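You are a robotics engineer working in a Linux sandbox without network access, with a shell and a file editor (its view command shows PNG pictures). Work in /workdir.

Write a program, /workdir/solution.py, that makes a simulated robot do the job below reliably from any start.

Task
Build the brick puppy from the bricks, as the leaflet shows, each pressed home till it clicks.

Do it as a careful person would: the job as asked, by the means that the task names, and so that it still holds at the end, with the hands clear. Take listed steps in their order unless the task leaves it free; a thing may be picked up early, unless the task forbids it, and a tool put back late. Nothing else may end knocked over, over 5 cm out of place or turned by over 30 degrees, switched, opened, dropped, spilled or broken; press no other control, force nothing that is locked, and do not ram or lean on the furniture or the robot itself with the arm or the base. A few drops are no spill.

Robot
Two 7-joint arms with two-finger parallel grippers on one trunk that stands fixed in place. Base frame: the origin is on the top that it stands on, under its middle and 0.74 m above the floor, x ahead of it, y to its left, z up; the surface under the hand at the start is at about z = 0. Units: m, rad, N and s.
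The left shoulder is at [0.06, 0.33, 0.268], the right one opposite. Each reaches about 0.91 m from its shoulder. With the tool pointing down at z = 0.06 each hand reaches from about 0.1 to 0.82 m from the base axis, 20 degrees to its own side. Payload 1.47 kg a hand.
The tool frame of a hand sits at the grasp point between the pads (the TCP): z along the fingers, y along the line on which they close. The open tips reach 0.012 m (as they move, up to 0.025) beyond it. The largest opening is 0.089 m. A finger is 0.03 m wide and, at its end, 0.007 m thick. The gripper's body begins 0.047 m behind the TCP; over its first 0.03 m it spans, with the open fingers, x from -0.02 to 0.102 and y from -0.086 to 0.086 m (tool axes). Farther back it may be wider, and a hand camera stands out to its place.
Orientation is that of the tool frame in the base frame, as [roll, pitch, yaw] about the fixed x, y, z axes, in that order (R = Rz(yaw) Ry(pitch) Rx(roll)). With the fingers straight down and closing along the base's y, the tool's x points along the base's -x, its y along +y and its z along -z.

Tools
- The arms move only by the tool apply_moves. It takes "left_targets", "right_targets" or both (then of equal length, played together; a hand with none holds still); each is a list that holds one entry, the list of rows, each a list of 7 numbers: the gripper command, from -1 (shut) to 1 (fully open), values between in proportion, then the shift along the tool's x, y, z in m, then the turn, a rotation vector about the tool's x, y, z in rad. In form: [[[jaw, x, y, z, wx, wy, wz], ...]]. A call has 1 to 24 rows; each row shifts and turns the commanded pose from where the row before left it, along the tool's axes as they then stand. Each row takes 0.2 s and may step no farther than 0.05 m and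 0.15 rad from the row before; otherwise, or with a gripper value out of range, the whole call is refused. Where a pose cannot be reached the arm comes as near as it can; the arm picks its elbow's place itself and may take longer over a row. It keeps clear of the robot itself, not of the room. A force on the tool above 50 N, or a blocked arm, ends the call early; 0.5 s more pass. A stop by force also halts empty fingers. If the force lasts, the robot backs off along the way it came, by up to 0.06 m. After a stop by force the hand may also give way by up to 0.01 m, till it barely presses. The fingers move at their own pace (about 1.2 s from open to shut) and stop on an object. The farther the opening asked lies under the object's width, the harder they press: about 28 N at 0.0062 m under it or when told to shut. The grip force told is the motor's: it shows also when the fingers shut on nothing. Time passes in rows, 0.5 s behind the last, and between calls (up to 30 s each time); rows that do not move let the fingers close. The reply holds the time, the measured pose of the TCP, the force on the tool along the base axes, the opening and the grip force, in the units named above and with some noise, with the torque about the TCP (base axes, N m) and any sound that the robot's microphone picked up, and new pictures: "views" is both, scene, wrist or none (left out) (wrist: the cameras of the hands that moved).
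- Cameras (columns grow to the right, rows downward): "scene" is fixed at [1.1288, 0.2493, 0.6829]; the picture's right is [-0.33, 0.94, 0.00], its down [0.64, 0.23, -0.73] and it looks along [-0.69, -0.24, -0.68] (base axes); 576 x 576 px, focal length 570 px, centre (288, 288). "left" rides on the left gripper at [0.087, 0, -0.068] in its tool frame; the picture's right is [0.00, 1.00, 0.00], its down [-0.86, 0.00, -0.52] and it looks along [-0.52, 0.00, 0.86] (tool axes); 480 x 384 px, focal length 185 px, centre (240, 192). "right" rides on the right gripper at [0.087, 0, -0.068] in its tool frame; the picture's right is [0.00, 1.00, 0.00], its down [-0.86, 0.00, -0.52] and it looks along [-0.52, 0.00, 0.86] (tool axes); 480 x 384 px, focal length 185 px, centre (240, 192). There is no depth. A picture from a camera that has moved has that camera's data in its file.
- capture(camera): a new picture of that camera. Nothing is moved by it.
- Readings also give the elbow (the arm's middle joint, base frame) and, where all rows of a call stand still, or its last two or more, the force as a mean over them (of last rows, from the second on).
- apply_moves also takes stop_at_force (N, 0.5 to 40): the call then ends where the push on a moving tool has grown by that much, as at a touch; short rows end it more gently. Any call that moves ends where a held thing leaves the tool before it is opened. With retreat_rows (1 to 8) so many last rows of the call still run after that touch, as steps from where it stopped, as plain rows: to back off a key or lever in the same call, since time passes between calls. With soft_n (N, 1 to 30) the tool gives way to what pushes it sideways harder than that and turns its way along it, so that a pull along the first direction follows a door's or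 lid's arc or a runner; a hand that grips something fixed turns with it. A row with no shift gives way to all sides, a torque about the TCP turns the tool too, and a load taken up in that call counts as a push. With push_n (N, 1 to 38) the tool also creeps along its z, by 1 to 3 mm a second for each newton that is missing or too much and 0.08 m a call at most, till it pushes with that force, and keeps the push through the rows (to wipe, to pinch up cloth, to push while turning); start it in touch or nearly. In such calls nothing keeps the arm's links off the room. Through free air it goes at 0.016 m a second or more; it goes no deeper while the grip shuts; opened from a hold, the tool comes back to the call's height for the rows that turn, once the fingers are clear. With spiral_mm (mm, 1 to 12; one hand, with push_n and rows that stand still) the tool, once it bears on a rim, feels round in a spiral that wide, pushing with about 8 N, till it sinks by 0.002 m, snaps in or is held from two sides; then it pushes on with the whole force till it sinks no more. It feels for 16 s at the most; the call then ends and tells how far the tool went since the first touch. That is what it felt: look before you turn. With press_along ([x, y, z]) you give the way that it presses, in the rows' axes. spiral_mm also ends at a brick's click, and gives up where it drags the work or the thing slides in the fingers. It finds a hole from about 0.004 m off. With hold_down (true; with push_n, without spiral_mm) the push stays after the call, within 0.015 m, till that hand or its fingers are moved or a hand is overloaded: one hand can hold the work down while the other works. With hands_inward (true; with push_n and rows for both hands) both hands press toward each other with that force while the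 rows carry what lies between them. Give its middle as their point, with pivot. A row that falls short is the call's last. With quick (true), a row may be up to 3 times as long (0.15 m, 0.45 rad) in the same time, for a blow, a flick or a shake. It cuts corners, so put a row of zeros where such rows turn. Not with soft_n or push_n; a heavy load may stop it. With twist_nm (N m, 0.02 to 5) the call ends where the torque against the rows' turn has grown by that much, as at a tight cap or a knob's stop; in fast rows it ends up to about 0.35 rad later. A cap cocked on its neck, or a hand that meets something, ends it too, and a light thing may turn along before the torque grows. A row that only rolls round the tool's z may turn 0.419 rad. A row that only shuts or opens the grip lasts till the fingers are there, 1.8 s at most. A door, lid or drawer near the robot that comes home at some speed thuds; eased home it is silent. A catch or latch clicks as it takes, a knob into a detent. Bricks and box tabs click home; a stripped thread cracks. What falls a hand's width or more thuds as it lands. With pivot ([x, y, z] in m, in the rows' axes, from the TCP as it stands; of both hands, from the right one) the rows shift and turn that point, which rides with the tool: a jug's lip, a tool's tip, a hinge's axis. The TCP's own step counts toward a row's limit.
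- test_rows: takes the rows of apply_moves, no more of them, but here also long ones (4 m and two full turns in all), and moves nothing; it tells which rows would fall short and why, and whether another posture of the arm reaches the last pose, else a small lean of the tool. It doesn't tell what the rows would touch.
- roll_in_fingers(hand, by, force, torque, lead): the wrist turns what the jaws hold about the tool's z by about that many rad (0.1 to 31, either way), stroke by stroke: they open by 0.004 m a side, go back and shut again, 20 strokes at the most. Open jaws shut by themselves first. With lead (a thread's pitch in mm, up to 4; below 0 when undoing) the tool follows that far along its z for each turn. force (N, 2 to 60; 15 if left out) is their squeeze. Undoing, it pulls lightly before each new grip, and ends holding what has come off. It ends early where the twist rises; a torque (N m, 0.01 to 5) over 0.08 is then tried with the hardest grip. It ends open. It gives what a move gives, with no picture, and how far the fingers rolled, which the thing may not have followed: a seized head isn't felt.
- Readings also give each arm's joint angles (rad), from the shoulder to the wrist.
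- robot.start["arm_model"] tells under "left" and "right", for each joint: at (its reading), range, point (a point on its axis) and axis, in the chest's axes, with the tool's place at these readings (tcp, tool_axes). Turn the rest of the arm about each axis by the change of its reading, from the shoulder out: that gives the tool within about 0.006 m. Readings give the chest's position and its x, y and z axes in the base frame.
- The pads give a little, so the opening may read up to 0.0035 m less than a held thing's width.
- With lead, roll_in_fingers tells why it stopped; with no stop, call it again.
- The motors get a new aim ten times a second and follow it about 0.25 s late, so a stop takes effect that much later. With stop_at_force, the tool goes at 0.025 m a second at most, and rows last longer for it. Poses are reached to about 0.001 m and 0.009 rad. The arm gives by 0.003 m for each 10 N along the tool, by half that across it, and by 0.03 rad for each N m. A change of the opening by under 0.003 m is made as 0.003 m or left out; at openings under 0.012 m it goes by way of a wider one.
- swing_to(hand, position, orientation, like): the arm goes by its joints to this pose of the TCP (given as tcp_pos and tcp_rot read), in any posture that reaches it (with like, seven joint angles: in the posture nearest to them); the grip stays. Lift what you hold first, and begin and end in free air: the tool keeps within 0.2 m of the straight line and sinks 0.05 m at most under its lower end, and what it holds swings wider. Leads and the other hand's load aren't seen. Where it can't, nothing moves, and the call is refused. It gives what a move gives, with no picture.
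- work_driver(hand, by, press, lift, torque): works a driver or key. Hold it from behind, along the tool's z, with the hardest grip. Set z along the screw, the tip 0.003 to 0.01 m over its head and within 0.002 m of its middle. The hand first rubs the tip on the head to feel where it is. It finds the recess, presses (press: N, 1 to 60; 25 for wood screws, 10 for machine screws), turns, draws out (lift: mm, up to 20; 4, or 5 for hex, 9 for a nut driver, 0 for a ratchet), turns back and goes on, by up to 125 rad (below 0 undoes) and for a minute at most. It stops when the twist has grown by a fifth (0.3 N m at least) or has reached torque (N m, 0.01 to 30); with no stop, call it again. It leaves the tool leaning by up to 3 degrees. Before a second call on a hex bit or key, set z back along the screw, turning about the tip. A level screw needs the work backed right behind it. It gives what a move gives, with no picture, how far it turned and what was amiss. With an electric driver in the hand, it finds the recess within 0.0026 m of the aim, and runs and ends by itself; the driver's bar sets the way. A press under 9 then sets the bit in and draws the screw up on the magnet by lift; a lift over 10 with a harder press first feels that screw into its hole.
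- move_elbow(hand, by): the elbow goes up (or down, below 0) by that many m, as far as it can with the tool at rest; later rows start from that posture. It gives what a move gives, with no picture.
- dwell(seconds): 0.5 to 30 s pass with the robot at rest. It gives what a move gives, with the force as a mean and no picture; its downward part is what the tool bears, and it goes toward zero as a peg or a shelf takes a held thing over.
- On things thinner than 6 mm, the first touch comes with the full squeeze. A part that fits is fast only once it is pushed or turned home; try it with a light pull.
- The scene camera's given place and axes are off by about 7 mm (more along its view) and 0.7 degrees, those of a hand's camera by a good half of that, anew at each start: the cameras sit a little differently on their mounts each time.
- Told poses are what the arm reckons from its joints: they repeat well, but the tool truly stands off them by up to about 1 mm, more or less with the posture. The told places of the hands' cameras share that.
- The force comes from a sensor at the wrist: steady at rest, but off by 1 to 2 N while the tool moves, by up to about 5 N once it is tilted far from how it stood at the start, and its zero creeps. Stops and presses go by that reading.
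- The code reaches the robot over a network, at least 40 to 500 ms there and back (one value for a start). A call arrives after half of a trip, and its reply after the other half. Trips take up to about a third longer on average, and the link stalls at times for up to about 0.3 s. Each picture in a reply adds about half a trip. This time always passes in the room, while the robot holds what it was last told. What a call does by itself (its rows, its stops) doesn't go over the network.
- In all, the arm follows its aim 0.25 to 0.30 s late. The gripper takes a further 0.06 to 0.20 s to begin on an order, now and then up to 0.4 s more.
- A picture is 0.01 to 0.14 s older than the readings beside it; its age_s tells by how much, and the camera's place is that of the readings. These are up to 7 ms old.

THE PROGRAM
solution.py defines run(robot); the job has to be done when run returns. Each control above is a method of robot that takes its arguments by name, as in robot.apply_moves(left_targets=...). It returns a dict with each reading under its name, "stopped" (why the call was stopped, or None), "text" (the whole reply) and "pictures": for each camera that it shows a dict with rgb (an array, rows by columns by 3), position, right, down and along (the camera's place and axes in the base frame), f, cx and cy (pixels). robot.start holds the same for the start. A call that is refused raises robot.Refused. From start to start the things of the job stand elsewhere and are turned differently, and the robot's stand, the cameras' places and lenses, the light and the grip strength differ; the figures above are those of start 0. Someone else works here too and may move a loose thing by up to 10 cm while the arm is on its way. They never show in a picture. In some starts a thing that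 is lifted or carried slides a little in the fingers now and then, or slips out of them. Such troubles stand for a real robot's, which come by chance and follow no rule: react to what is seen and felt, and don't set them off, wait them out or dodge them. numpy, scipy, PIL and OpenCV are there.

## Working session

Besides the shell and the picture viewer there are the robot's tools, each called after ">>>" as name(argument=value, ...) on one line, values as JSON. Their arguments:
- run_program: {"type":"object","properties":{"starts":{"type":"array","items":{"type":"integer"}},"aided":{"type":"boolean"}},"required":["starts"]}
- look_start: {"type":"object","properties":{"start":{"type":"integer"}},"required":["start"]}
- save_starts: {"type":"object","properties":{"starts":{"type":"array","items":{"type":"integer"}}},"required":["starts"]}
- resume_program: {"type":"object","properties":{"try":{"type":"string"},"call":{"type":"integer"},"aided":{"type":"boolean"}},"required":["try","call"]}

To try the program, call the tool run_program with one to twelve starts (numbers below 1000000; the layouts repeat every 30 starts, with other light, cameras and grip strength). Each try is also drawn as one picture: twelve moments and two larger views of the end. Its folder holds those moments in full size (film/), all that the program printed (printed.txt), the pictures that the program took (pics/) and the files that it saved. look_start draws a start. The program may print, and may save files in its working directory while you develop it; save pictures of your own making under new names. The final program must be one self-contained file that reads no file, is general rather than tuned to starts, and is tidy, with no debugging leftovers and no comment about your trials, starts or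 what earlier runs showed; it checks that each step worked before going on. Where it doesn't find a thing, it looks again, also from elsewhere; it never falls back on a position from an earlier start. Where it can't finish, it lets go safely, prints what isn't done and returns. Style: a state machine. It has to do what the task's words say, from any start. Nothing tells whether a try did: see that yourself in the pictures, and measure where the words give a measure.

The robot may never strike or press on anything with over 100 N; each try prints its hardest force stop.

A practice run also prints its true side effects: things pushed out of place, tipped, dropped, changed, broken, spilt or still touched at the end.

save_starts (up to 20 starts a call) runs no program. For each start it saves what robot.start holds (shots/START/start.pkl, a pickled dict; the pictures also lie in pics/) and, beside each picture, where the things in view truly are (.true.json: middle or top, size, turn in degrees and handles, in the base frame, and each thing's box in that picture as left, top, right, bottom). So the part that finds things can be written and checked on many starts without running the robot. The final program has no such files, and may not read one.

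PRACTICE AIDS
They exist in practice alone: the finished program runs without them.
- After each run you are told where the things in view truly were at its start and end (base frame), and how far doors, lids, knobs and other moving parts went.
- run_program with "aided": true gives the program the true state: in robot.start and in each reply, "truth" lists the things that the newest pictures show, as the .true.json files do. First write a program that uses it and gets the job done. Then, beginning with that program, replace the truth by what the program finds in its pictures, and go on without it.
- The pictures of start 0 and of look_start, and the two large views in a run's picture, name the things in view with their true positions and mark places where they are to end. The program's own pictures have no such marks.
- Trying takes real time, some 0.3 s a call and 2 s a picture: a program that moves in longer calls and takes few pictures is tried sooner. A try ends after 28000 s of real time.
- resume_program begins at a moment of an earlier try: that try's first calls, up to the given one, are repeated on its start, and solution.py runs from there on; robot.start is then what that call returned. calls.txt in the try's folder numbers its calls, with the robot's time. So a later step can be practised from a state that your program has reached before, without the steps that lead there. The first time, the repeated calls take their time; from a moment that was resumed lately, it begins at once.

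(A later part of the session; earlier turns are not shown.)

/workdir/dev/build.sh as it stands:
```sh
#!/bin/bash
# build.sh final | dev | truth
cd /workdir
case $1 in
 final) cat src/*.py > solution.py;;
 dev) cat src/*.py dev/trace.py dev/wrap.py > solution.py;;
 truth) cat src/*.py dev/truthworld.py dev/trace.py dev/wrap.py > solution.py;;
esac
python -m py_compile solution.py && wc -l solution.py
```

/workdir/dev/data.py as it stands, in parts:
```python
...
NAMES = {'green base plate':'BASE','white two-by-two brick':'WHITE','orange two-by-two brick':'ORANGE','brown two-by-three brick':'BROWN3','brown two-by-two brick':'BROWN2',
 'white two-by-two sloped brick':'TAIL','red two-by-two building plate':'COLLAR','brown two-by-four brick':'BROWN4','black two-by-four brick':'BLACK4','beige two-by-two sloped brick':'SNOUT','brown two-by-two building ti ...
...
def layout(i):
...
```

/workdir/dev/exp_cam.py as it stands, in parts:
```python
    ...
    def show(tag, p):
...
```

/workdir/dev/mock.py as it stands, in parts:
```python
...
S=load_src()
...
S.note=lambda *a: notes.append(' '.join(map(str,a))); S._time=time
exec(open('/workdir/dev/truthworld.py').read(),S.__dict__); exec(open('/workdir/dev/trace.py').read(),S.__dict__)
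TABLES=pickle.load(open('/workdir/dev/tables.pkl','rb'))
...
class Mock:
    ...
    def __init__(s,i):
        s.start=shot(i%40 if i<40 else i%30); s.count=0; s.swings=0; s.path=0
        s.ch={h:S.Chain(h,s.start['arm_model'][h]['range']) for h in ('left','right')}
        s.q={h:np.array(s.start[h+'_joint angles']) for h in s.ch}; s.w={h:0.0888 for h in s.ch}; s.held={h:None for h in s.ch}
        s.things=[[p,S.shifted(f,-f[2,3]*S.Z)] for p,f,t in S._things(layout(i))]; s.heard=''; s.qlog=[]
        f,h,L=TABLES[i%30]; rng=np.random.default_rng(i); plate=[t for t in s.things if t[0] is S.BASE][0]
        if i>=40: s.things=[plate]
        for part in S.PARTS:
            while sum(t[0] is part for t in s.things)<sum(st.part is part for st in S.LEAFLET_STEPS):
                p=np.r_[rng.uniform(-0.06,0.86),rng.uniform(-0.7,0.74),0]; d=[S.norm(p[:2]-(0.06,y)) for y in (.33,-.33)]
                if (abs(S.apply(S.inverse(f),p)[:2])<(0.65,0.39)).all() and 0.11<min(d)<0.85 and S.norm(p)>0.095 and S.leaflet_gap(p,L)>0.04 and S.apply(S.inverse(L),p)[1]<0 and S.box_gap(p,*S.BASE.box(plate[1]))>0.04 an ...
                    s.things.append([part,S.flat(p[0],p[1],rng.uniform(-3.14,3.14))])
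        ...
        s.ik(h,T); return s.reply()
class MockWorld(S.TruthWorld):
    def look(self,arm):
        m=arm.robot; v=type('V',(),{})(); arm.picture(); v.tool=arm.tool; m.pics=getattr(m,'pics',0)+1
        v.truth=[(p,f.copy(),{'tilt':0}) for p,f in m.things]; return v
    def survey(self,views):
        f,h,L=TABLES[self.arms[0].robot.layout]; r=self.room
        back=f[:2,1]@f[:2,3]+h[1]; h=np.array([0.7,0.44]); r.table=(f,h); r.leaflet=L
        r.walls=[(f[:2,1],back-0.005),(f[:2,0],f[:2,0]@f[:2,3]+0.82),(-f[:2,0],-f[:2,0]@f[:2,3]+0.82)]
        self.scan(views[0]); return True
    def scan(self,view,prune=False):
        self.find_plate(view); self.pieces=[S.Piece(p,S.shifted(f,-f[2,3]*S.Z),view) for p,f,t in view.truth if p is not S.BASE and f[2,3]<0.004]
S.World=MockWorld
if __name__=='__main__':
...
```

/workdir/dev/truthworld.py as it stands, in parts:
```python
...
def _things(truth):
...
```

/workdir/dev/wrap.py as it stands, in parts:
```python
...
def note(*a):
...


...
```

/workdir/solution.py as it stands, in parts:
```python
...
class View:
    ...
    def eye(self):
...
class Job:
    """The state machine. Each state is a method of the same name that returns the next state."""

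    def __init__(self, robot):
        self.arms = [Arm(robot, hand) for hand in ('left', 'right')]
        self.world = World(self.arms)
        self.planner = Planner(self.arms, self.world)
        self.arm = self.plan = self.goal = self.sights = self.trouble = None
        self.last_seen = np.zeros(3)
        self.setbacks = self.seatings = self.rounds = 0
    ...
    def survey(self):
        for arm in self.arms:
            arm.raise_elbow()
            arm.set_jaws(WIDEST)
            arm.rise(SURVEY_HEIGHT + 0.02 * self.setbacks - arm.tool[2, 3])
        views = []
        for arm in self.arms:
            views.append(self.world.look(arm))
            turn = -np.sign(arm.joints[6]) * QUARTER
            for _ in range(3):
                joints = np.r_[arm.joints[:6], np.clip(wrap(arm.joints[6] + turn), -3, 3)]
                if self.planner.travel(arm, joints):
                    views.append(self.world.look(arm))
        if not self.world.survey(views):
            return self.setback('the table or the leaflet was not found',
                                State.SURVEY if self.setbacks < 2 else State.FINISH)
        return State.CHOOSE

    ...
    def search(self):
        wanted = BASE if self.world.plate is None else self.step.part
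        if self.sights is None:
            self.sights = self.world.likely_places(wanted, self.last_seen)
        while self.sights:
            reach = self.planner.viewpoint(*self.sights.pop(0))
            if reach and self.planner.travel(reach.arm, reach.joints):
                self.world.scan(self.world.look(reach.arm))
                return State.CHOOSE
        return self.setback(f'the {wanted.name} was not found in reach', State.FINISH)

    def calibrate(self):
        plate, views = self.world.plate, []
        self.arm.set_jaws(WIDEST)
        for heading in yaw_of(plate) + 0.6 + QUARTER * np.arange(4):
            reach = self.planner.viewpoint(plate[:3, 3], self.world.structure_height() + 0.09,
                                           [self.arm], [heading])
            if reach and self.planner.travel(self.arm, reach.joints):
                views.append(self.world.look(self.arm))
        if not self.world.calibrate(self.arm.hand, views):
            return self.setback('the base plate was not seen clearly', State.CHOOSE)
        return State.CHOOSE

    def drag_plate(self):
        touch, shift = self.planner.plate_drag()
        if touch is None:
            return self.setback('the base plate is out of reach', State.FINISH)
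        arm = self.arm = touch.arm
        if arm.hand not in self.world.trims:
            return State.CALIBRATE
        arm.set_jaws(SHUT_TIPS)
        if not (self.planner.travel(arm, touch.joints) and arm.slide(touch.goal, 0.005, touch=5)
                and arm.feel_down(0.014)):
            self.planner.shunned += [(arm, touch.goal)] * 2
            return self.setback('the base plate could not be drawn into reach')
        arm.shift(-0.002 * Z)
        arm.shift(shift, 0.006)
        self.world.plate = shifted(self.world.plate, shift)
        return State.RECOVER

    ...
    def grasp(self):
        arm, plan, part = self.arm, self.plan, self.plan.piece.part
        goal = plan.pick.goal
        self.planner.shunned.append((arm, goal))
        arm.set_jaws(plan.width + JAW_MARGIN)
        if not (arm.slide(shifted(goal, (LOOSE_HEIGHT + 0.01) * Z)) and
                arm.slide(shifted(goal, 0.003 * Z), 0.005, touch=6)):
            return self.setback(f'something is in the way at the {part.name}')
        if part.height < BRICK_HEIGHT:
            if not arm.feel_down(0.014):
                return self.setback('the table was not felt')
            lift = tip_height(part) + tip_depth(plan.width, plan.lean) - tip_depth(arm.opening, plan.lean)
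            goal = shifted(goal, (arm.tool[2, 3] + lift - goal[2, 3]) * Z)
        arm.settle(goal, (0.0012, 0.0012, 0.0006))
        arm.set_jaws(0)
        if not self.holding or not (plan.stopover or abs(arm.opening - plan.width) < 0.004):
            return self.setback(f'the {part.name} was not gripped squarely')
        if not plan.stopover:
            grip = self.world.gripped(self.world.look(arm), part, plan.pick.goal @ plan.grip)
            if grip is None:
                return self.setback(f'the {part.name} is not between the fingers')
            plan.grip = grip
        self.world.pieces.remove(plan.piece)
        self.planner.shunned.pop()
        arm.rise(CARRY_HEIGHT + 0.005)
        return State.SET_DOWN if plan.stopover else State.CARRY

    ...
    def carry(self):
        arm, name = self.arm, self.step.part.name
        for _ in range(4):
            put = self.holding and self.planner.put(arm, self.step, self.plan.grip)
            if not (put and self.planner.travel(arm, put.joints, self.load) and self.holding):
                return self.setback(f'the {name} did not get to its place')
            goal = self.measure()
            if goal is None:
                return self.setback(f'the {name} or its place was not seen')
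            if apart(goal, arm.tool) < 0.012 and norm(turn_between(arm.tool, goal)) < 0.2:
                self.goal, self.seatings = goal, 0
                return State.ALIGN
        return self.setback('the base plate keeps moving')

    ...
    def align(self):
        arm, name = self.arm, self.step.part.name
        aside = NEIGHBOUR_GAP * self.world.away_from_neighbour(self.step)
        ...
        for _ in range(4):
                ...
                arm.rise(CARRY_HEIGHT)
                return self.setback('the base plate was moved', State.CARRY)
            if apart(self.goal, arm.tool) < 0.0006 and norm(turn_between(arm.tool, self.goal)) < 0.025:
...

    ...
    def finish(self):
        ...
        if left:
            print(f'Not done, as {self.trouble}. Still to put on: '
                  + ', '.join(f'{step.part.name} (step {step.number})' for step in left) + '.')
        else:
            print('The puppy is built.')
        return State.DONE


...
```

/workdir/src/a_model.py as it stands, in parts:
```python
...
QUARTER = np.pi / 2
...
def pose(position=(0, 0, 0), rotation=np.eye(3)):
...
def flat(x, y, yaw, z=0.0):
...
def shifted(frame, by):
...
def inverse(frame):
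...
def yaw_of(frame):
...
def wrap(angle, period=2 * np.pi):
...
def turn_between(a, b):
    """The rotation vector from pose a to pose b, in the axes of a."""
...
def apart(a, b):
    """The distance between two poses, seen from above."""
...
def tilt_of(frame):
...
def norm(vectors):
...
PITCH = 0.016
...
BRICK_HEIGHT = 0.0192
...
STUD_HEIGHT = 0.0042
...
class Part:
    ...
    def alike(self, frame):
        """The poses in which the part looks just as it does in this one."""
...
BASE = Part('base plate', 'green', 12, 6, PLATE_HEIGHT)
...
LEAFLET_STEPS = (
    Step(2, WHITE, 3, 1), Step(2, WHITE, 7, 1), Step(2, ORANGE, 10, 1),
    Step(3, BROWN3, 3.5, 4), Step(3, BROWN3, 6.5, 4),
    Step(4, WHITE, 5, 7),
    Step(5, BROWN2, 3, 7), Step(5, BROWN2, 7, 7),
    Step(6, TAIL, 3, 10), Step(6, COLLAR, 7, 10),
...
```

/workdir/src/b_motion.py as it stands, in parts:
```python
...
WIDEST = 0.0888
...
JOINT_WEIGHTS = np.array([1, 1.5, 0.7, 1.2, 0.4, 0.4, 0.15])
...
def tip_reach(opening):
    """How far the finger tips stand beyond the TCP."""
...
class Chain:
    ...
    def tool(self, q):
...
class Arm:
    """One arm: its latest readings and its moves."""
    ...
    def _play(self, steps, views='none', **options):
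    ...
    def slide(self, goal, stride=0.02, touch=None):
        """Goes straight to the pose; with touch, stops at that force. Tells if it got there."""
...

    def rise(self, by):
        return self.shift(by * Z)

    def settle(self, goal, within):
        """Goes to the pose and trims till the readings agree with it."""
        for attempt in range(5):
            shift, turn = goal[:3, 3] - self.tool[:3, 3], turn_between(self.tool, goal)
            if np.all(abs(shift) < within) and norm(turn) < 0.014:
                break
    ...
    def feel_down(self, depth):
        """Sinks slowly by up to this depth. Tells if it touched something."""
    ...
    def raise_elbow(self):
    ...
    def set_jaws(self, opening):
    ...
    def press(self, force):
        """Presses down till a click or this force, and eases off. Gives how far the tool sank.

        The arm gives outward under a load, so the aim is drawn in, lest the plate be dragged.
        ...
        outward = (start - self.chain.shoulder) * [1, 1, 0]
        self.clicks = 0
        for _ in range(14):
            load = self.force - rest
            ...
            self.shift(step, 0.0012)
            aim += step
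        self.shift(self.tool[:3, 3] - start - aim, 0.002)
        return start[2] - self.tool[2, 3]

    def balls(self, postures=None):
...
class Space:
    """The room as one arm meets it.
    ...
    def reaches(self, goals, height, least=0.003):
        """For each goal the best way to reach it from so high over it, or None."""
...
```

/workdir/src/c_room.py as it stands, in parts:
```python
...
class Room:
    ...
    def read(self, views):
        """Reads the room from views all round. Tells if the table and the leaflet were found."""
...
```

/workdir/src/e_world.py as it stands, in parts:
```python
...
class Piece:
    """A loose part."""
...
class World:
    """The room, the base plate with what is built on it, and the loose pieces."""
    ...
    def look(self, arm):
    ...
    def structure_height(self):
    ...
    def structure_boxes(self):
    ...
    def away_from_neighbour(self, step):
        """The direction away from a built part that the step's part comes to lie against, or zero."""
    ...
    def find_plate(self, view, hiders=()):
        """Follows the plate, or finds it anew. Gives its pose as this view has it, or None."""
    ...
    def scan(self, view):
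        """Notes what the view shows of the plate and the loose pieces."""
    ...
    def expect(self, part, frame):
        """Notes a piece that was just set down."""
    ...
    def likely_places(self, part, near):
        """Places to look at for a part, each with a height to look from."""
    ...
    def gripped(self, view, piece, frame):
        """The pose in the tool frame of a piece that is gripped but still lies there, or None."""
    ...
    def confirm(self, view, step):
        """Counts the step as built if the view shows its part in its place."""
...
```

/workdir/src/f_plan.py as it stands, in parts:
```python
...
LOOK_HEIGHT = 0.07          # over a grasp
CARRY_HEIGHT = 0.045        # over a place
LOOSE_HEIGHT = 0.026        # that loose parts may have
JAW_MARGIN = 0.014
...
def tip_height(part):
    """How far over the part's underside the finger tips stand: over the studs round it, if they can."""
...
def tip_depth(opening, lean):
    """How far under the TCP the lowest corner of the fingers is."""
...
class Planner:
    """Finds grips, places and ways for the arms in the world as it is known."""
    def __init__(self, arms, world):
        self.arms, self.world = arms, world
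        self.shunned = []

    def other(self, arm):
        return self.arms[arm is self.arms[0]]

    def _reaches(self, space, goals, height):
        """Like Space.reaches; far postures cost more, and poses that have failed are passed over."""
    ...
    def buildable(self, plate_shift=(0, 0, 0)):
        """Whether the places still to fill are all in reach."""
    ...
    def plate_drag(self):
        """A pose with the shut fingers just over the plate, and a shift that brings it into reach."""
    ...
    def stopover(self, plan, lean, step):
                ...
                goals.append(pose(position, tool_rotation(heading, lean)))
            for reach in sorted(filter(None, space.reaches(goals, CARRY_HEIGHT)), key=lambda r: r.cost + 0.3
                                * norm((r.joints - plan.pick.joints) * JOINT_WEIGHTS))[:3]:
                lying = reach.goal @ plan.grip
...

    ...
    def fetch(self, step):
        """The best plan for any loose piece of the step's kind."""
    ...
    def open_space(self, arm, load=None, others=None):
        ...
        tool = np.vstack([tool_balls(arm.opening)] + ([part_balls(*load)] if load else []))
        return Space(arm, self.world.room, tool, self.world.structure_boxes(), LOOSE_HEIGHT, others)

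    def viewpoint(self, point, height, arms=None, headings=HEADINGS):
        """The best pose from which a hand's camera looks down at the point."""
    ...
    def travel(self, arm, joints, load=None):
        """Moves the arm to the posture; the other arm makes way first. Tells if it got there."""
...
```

```bash
cd /workdir && cat > /tmp/ed.py <<'E'
def edit(p,*pairs):
    s=open(p).read()
    for a,b in pairs:
        assert s.count(a)==1,(p,a,s.count(a))
        s=s.replace(a,b)
    open(p,'w').write(s)
def between(p,a,b,new):
    s=open(p).read(); i=s.index(a); j=s.index(b,i+1) if b else len(s)
    open(p,'w').write(s[:i]+new+s[j:])
E
cp /tmp/ed.py dev/ed.py; python - <<'E'
import sys; sys.path.insert(0,'dev')
from ed import *
edit('src/b_motion.py',
('''    def rise(self, by):
        return self.shift(by * Z)
''','''    def rise(self, by):
        """Goes up; where the fingers part from something, the move stops and is taken up again."""
        goal = shifted(self.tool, by * Z)
        return self.slide(goal) or self.slide(goal)

    def wait(self):
        self._play(np.zeros((5, 6)))
'''),
('''        """Presses down till a click or this force, and eases off. Gives how far the tool sank.
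''','''        """Presses down till a click or this force, and eases off. Gives the least height reached.
'''),
('''        self.clicks = 0
        for _ in range(14):''','''        lowest = start[2]
        for _ in range(14):'''),
('''            aim += step
''','''            aim += step
            lowest = min(lowest, self.tool[2, 3])
'''),
("        return start[2] - self.tool[2, 3]\n","        return lowest\n"))
edit('src/f_plan.py',
('''        self.shunned = []
''','''        self.shunned = []

    def shun(self, reach, times=2):
        """Notes a failure at this pose. After two, the pose is passed over."""
        self.shunned += [(reach.arm, reach.goal)] * times
'''),
('''            for reach in sorted(filter(None, space.reaches(goals, CARRY_HEIGHT)), key=lambda r: r.cost + 0.3
                                * norm((r.joints - plan.pick.joints) * JOINT_WEIGHTS))[:3]:''',
'''            for reach in sorted(filter(None, self._reaches(space, goals, CARRY_HEIGHT)), key=lambda r: r.cost
                                + 0.3 * norm((r.joints - plan.pick.joints) * JOINT_WEIGHTS))[:3]:'''),
('''        return Space(arm, self.world.room, tool, self.world.structure_boxes(), LOOSE_HEIGHT, others)
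''','''        floor = max(LOOSE_HEIGHT, self.world.structure_height() * self.world.plate_lost)
        return Space(arm, self.world.room, tool, self.world.structure_boxes(), floor, others)
'''))
E
cat > src/g_job.py <<'E'


# ----------------------------------------------------------------------------------------------
# The job
# ----------------------------------------------------------------------------------------------

SURVEY_HEIGHT = 0.36
ALIGN_HEIGHT = 0.009        # of a part over its home, before it is lowered onto the studs
NEIGHBOUR_GAP = 0.003       # kept from a part beside its place on the way down
HELD_FORCE = 18             # for pressing a part in the fingers
TOP_FORCES = (28, 36)       # for pressing it with the finger tips
SHUT_TIPS = 0.004           # the opening for that
OPEN_JAWS = 2 * PITCH + JAW_MARGIN
FINE = np.array([0.0004, 0.0004, 0.0015])
SEAT_TRIALS = 0.001 * np.array([(0, 0, 0), (0, 0, 0), (1, 0, 0), (-1, 0, 0), (0, 1, 0), (0, -1, 0)])
SETBACKS_ALLOWED = 16       # for each part
ROUNDS_ALLOWED = 90


class State(Enum):
    SURVEY = auto()         # look all round from high up
    CHOOSE = auto()         # choose a piece, an arm and a grip for the next step
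    SEARCH = auto()         # look elsewhere for what is missing
    CALIBRATE = auto()      # find how the hand's camera sits on its mount
    DRAG_PLATE = auto()     # draw the base plate to where the arms can build on it
    APPROACH = auto()       # go over the piece and look at it closely
    GRASP = auto()
    SET_DOWN = auto()       # put the piece on the table for a better grip
    CARRY = auto()
    ALIGN = auto()          # bring the part just over its studs
    PRESS = auto()          # press it home in the fingers
    PRESS_TOP = auto()      # let go, and press it home with the finger tips
    RETAKE = auto()         # take it off the studs again
    CHECK = auto()          # let go and look at the result
    RECOVER = auto()        # free the hand after something went wrong
    FINISH = auto()
    DONE = auto()


class Job:
    """The state machine. Each state is a method of the same name that returns the next state."""

    def __init__(self, robot):
        self.robot = robot
        self.arms = [Arm(robot, hand) for hand in ('left', 'right')]
        self.world = World(self.arms)
        self.planner = Planner(self.arms, self.world)
        self.arm, self.last_seen = self.arms[0], np.zeros(3)
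        self.plan = self.goal = self.sights = self.trouble = None
        self.lifted = False
        self.setbacks = self.seatings = self.rounds = 0

    def run(self):
        state = State.SURVEY
        while state is not State.DONE:
            state = self.enter(state)

    def enter(self, state):
        try:
            return getattr(self, state.name.lower())()
        except (self.robot.Refused, ArithmeticError, ValueError, cv2.error) as error:
            if state is State.FINISH:
                return self.report()
            return self.setback(f'{state.name} failed ({error})', State.RECOVER if self.world.room.walls else state)

    @property
    def step(self):
        return LEAFLET_STEPS[len(self.world.built)]

    @property
    def load(self):
        return self.plan.piece.part, self.plan.grip

    @property
    def holding(self):
        return self.arm.jaw == -1 and self.arm.opening > 0.006

    def setback(self, trouble, then=State.RECOVER):
        self.trouble = trouble
        self.setbacks += 1
        return then if self.setbacks <= SETBACKS_ALLOWED else State.FINISH

    def let_go(self):
        self.arm.set_jaws(self.plan.width + JAW_MARGIN)
        self.lifted = False

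    def look_at(self, point, height):
        """A view of the point from whichever hand gets there best, or None."""
        reach = self.planner.viewpoint(point, height)
        if not reach:
            return None
        self.planner.shun(reach, 1)
        return self.world.look(reach.arm) if self.planner.travel(reach.arm, reach.joints) else None

    def measure(self):
        """Looks at the held part and the plate. Gives the tool pose that has the part at home, or None."""
        view, part = self.world.look(self.arm), self.step.part
        held = self.world.held(view, *self.load) if self.holding else None
        plate = None if held is None else self.world.find_plate(view, [(part, held)])
        if plate is None:
            return None
        home = min(part.alike(plate @ self.step.place), key=lambda frame: norm(turn_between(held, frame)))
        return home @ inverse(held) @ self.arm.tool

    def survey(self):
        for arm in self.arms:
            arm.raise_elbow()
            arm.set_jaws(WIDEST)
            arm.rise(SURVEY_HEIGHT + 0.02 * self.setbacks - arm.tool[2, 3])
        views = []
        for arm in self.arms:
            views.append(self.world.look(arm))
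            turn = -np.sign(arm.joints[6]) * QUARTER
            for _ in range(3):
                joints = np.r_[arm.joints[:6], np.clip(wrap(arm.joints[6] + turn), -3, 3)]
                if self.planner.travel(arm, joints):
                    views.append(self.world.look(arm))
        if not self.world.survey(views):
            return self.setback('the table or the leaflet was not found',
                                State.SURVEY if self.setbacks < 2 else State.FINISH)
        return State.CHOOSE

    def choose(self):
        if len(self.world.built) == len(LEAFLET_STEPS):
            return State.FINISH
        self.rounds += 1
        if self.rounds > ROUNDS_ALLOWED:
            return self.setback(f'there was no good grip on the {self.step.part.name}', State.FINISH)
        if self.world.plate_lost:
            return State.SEARCH
        if not self.planner.buildable():
            return State.DRAG_PLATE
        plan = self.planner.fetch(self.step)
        if not plan:
            return State.SEARCH
        self.plan, self.arm, self.sights = plan, plan.pick.arm, None
        self.last_seen = plan.piece.pose[:3, 3]
        return State.APPROACH if self.arm.hand in self.world.trims else State.CALIBRATE

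    def search(self):
        wanted = BASE if self.world.plate_lost else self.step.part
        if self.sights is None:
            self.sights = self.world.likely_places(wanted, self.last_seen)
        while self.sights:
            view = self.look_at(*self.sights.pop(0))
            if view:
                self.world.scan(view)
                return State.CHOOSE
        return self.setback(f'the {wanted.name} was not found in reach', State.FINISH)

    def calibrate(self):
        plate, views = self.world.plate, []
        self.arm.set_jaws(WIDEST)
        for heading in yaw_of(plate) + 0.6 + 0.4 * self.setbacks + QUARTER * np.arange(4):
            reach = self.planner.viewpoint(plate[:3, 3], self.world.structure_height() + 0.09,
                                           [self.arm], [heading])
            if reach and self.planner.travel(self.arm, reach.joints):
                views.append(self.world.look(self.arm))
        if not self.world.calibrate(self.arm.hand, views):
            return self.setback('the base plate was not seen clearly', State.CHOOSE)
        return State.CHOOSE

    def drag_plate(self):
        touch, shift = self.planner.plate_drag()
        if touch is None:
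            return self.setback('the base plate is out of reach', State.FINISH)
        arm = self.arm = touch.arm
        if arm.hand not in self.world.trims:
            return State.CALIBRATE
        arm.set_jaws(SHUT_TIPS)
        if not (self.planner.travel(arm, touch.joints) and arm.slide(touch.goal, 0.005, touch=5)
                and arm.feel_down(0.014)):
            self.planner.shun(touch)
            return self.setback('the base plate could not be drawn into reach')
        arm.shift(-0.002 * Z)
        arm.shift(shift, 0.006)
        self.world.plate = shifted(self.world.plate, shift)
        return State.RECOVER

    def approach(self):
        arm, pick, piece = self.arm, self.plan.pick, self.plan.piece
        arm.set_jaws(self.plan.width + JAW_MARGIN)
        if not self.planner.travel(arm, pick.joints):
            self.planner.shun(pick)
            return self.setback(f'there was no way to the {self.step.part.name}')
        self.world.scan(self.world.look(arm))
        if piece in self.world.pieces and not piece.fresh:
            self.planner.shun(pick, 1)
        plan = None if self.world.plate_lost else self.planner.fetch(self.step)
        if (not plan or plan.pick.arm is not arm or not plan.piece.fresh
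                or abs(plan.pick.joints - arm.joints).max() > 0.35 or apart(plan.pick.goal, arm.tool) > 0.02):
            return State.CHOOSE
        self.plan = plan
        return State.GRASP

    def grasp(self):
        arm, plan, part = self.arm, self.plan, self.plan.piece.part
        goal = plan.pick.goal
        self.planner.shun(plan.pick, 1)
        arm.set_jaws(plan.width + JAW_MARGIN)
        if not (arm.slide(shifted(goal, (LOOSE_HEIGHT + 0.01) * Z)) and
                arm.slide(shifted(goal, 0.003 * Z), 0.005, touch=6)):
            return self.setback(f'something was in the way at the {part.name}')
        if part.height < BRICK_HEIGHT:
            if not arm.feel_down(0.014):
                return self.setback('the table was not felt')
            lift = tip_height(part) + tip_depth(plan.width, plan.lean) - tip_depth(arm.opening, plan.lean)
            goal = shifted(goal, (arm.tool[2, 3] + lift - goal[2, 3]) * Z)
        arm.settle(goal, (0.0012, 0.0012, 0.0006))
        arm.set_jaws(0)
        if not self.holding or not (plan.stopover or abs(arm.opening - plan.width) < 0.004):
            return self.setback(f'the {part.name} was not gripped squarely')
        if not plan.stopover:
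            grip = self.world.gripped(self.world.look(arm), plan.piece, plan.pick.goal @ plan.grip)
            if grip is None:
                return self.setback(f'the {part.name} was not between the fingers')
            plan.grip = grip
        self.world.pieces.remove(plan.piece)
        self.planner.shunned.pop()
        self.lifted = True
        arm.rise(CARRY_HEIGHT + 0.005)
        return State.SET_DOWN if plan.stopover else State.CARRY

    def set_down(self):
        arm, stopover, part = self.arm, self.plan.stopover, self.plan.piece.part
        if self.holding and self.planner.travel(arm, stopover.joints, self.load):
            arm.slide(shifted(stopover.goal, 0.012 * Z), 0.005, touch=4)
            touched = arm.stopped or arm.feel_down(0.022)
            if touched and self.holding and arm.tool[2, 3] < stopover.goal[2, 3] + 0.016:
                self.let_go()
                self.world.expect(part, stopover.goal @ self.plan.grip)
                arm.rise(LOOK_HEIGHT)
                self.world.scan(self.world.look(arm))
                return State.CHOOSE
        self.planner.shun(stopover)
        return self.setback(f'the {part.name} could not be set down')

    def carry(self):
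        arm, name = self.arm, self.step.part.name
        for _ in range(4):
            put = self.holding and self.planner.put(arm, self.step, self.plan.grip)
            if not (put and self.planner.travel(arm, put.joints, self.load)):
                if put and not arm.stopped:
                    self.planner.shun(put)
                return self.setback(f'the {name} did not get to its place')
            self.goal = self.measure()
            if self.goal is None:
                return self.setback(f'the {name} slid in the fingers, or its place was not seen')
            if apart(self.goal, arm.tool) < 0.012 and norm(turn_between(arm.tool, self.goal)) < 0.2:
                self.seatings = 0
                return State.ALIGN
        return self.setback('the base plate kept moving')

    def align(self):
        arm, name = self.arm, self.step.part.name
        aside = NEIGHBOUR_GAP * self.world.away_from_neighbour(self.step)
        if arm.tool[2, 3] > self.goal[2, 3] + 0.02:
            if not (arm.slide(shifted(self.goal, aside + (LOOSE_HEIGHT + 0.006) * Z)) and
                    arm.slide(shifted(self.goal, aside + ALIGN_HEIGHT * Z), 0.005, touch=5)):
                return self.setback(f'something was in the way of the {name}')
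        for _ in range(4):
            arm.settle(shifted(self.goal, ALIGN_HEIGHT * Z), FINE)
            self.goal = self.measure()
            if self.goal is None:
                return self.setback(f'the {name} slid in the fingers, or its place was not seen')
            if apart(self.goal, arm.tool) > 0.012:
                arm.rise(CARRY_HEIGHT)
                return self.setback('the base plate was moved', State.CARRY)
            if apart(self.goal, arm.tool) < 0.0006 and norm(turn_between(arm.tool, self.goal)) < 0.025:
                break
        return State.PRESS

    def press(self):
        arm, name, home = self.arm, self.step.part.name, self.goal[2, 3]
        arm.settle(shifted(self.goal, ALIGN_HEIGHT * Z + arm.tool[:3, :3] @ SEAT_TRIALS[self.seatings]), FINE)
        unloaded, arm.clicks = arm.force[2], 0
        if not (arm.feel_down(ALIGN_HEIGHT + 0.002) and self.holding and arm.tool[2, 3] < home + 0.0062):
            return self.setback(f'the {name} did not meet the studs where it should')
        touched = arm.tool[2, 3]
        lowest = arm.press(HELD_FORCE)
        if arm.clicks:
            return State.CHECK
        if lowest < touched - 0.0013 or lowest < home + 0.002:
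            return State.PRESS_TOP
        arm.rise(home + ALIGN_HEIGHT - arm.tool[2, 3])
        if arm.force[2] < unloaded - 0.9:
            arm.feel_down(ALIGN_HEIGHT)
            return State.PRESS_TOP
        self.seatings += 1
        self.goal = self.measure()
        if self.seatings == len(SEAT_TRIALS) or self.goal is None:
            return self.setback(f'the {name} did not go onto its studs')
        return State.ALIGN

    def press_top(self):
        arm, part = self.arm, self.step.part
        self.let_go()
        top = self.goal @ self.plan.grip @ pose(part.full_height * Z)
        home = pose(top[:3, 3] + tip_reach(0) * Z, self.goal[:3, :3])
        lowest = np.inf
        for force in TOP_FORCES:
            arm.slide(shifted(home, (ALIGN_HEIGHT + 0.003) * Z))
            if arm.clicks:
                return State.CHECK
            arm.set_jaws(SHUT_TIPS)
            arm.settle(shifted(home, ALIGN_HEIGHT * Z), 0.0012)
            if arm.feel_down(ALIGN_HEIGHT + 0.002):
                lowest = arm.press(force)
                arm.wait()
        arm.rise(ALIGN_HEIGHT)
        if arm.clicks or lowest < home[2, 3] + 0.0015:
            return State.CHECK
        return self.setback(f'the {part.name} did not click home', State.RETAKE)

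    def retake(self):
        arm = self.arm
        arm.set_jaws(OPEN_JAWS)
        if arm.slide(shifted(self.goal, STUD_HEIGHT * Z), 0.005, touch=5):
            unloaded = arm.force[2]
            arm.set_jaws(0)
            self.lifted = self.holding
            arm.rise(ALIGN_HEIGHT)
            if self.lifted and arm.force[2] < unloaded - 0.9:
                arm.feel_down(ALIGN_HEIGHT + 0.002)
                return State.PRESS_TOP
        return State.RECOVER

    def check(self):
        arm, step, world = self.arm, self.step, self.world
        self.let_go()
        arm.rise(CARRY_HEIGHT + 0.01)
        view = world.look(arm)
        for further in (0.06, 0.1, 0.08, None):
            if view and world.confirm(view, step):
                self.setbacks = self.rounds = 0
                self.planner.shunned.clear()
                return State.CHOOSE
            view = further and self.look_at((world.plate @ step.place)[:3, 3], world.structure_height() + further)
        return self.setback(f'the {step.part.name} was not seen in its place')

    def recover(self):
        arm, clear = self.arm, self.world.structure_height() + LOOK_HEIGHT
        self.last_seen = arm.tool[:3, 3]
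        if arm.jaw == -1 and not self.lifted:
            self.let_go()
        arm.rise(max(0.0, clear + 0.02 - arm.tool[2, 3]))
        if self.lifted and self.holding:
            self.plan.stopover = self.planner.stopover(self.plan, self.plan.lean, self.step)
            return State.SET_DOWN if self.plan.stopover else State.FINISH
        if self.lifted:
            self.let_go()
        self.world.scan(self.world.look(arm))
        return State.CHOOSE

    def finish(self):
        if self.holding:
            self.arm.slide(shifted(self.arm.tool, (0.02 - self.arm.tool[2, 3]) * Z), touch=3)
            self.let_go()
        for arm in self.arms:
            if arm.tool[2, 3] < 0.25:
                arm.rise(0.06)
        return self.report()

    def report(self):
        left = LEAFLET_STEPS[len(self.world.built):]
        if left:
            print(f'Not done, as {self.trouble}. Still to put on: '
                  + ', '.join(f'{step.part.name} (step {step.number})' for step in left) + '.')
        else:
            print('The puppy is built.')
        return State.DONE


def run(robot):
    Job(robot).run()
E
cat > dev/trace.py <<'E'

# ---- development: state trace ----
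_SEATS = []


def _enter(self, state):
    n = len(self.world.built)
    note('STATE', state.name, n, LEAFLET_STEPS[n].part.name if n < 14 else '', 'cpu %.0f' % _time.process_time(),
         ('RELAY lean %.2f' % self.plan.lean) if state is State.GRASP and self.plan.stopover else '')
    if state is State.CHECK and self.holding and _BIAS:
        goal = self.measure()
        if goal is not None:
            note('BIAS', n, self.arm.hand, ((inverse(self.arm.tool) @ goal)[:3, 3] * 1000).round(2), (turn_between(self.arm.tool, goal) * 1000).round(0))
    if state is State.PRESS:
        _SEATS.append(n)
        note('GOAL', n, self.seatings, self.goal[:3, 3], 'yaw %.4f' % yaw_of(self.goal))
    try:
        return getattr(self, state.name.lower())()
    except (self.robot.Refused, ArithmeticError, ValueError, cv2.error) as error:
        print(_traceback.format_exc()[-700:])
        if state is State.FINISH:
            return self.report()
        return self.setback(f'{state.name} failed ({error})', State.RECOVER if self.world.room.walls else state)


def _setback(self, trouble, then=State.RECOVER, _old=Job.setback):
    note('SETBACK', trouble)
    print('#%d [%d] %s' % (self.robot.count, len(self.world.built), trouble))
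    return _old(self, trouble, then)


def _report(self, _old=Job.report):
    print('presses', ''.join(str(min(9, _SEATS.count(n))) for n in range(14)))
    return _old(self)


def _wrapped(name, show):
    old = getattr(World, name)

    def method(self, *a):
        result = old(self, *a)
        note('SAW', name, show(self, result, *a))
        return result
    setattr(World, name, method)


_wrapped('held', lambda w, r, view, part, grip: None if r is None else ((inverse(view.tool) @ r - grip)[:3, 3] * 1000).round(2))
_wrapped('gripped', lambda w, r, *a: None if r is None else (r[:3, 3] * 1000).round(1))
_wrapped('find_plate', lambda w, r, *a: None if r is None else (r[:3, 3], round(yaw_of(r), 4)))
_wrapped('confirm', lambda w, r, *a: r)
_wrapped('calibrate', lambda w, r, hand, views: (r, len(views), r and (w.trims[hand][:3, 3] * 1000).round(1)))
_wrapped('scan', lambda w, r, view: [(p.part.name, *p.pose[:2, 3].round(3).tolist(), round(float(tilt_of(p.pose)), 1)) for p in w.pieces if p.fresh])
_BIAS = True
Job.enter, Job.setback, Job.report = _enter, _setback, _report
E
bash dev/build.sh dev
```

```text
2173 solution.py
```

```bash
cd /workdir && python - <<'E'
import sys; sys.path.insert(0,'dev')
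from ed import *
edit('dev/mock.py',("exec(open('/workdir/dev/truthworld.py').read(),S.__dict__); exec(open('/workdir/dev/trace.py').read(),S.__dict__)","import traceback; S._traceback=traceback\nexec(open('/workdir/dev/trace.py').read(),S.__dict__); S._BIAS=False"),
("s.things=[[p,S.shifted(f,-f[2,3]*S.Z)] for p,f,t in S._things(layout(i))]","s.things=[[getattr(S,NAMES[t['name']]),S.flat(*t['centre'][:2],np.radians(t['yaw']))] for t in layout(i) if t['name'] in NAMES]"),
("class MockWorld(S.TruthWorld):","class MockWorld(S.World):"))
between('dev/mock.py',"    def scan(self,view,prune","S.World=MockWorld",'''    def scan(self,view):
        self.find_plate(view); self.pieces=[S.Piece(p,S.shifted(f,-f[2,3]*S.Z),.1,True,{p:0}) for p,f,t in view.truth if p is not S.BASE and f[2,3]<0.004]
    def find_plate(self,view,hiders=()):
        f=[f for p,f,t in view.truth if p is S.BASE][0]; self.plate,self.plate_doubt=f,.1; return f
    def calibrate(self,hand,views): self.trims[hand]=np.eye(4); return True
    def gripped(self,view,piece,frame): return S.inverse(view.tool)@self.held(view,piece.part,S.inverse(view.tool)@frame)
    def held(self,view,part,grip):
        g=view.tool@grip; near=[f for p,f,t in view.truth if p is part and S.norm(f[:3,3]-g[:3,3])<.02]
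        return min(part.alike(near[0]),key=lambda f:S.norm(S.turn_between(f,g))) if near else None
    def confirm(self,view,step): self.built.append(step); return True
''')
E
OMP_NUM_THREADS=1 timeout 500 python dev/mock.py 0 21 44
```

```text
presses 11111111111111
The puppy is built.
0 built 14 calls 366 swings 86 pics 88 cal ['left', 'right'] approaches 15 ['11 black 2x4 brick-0.60'] 9 s
drag [ 0.   -0.14 -0.  ]
presses 22222222222222
The puppy is built.
21 built 14 calls 374 swings 89 pics 89 cal ['right', 'left'] approaches 15 ['5 white 2x2 brick 0.25'] 11 s
presses 33333333333333
The puppy is built.
44 built 14 calls 357 swings 73 pics 86 cal ['right'] approaches 16 ['1 white 2x2 brick-0.45', '5 white 2x2 brick-0.60'] 9 s
```

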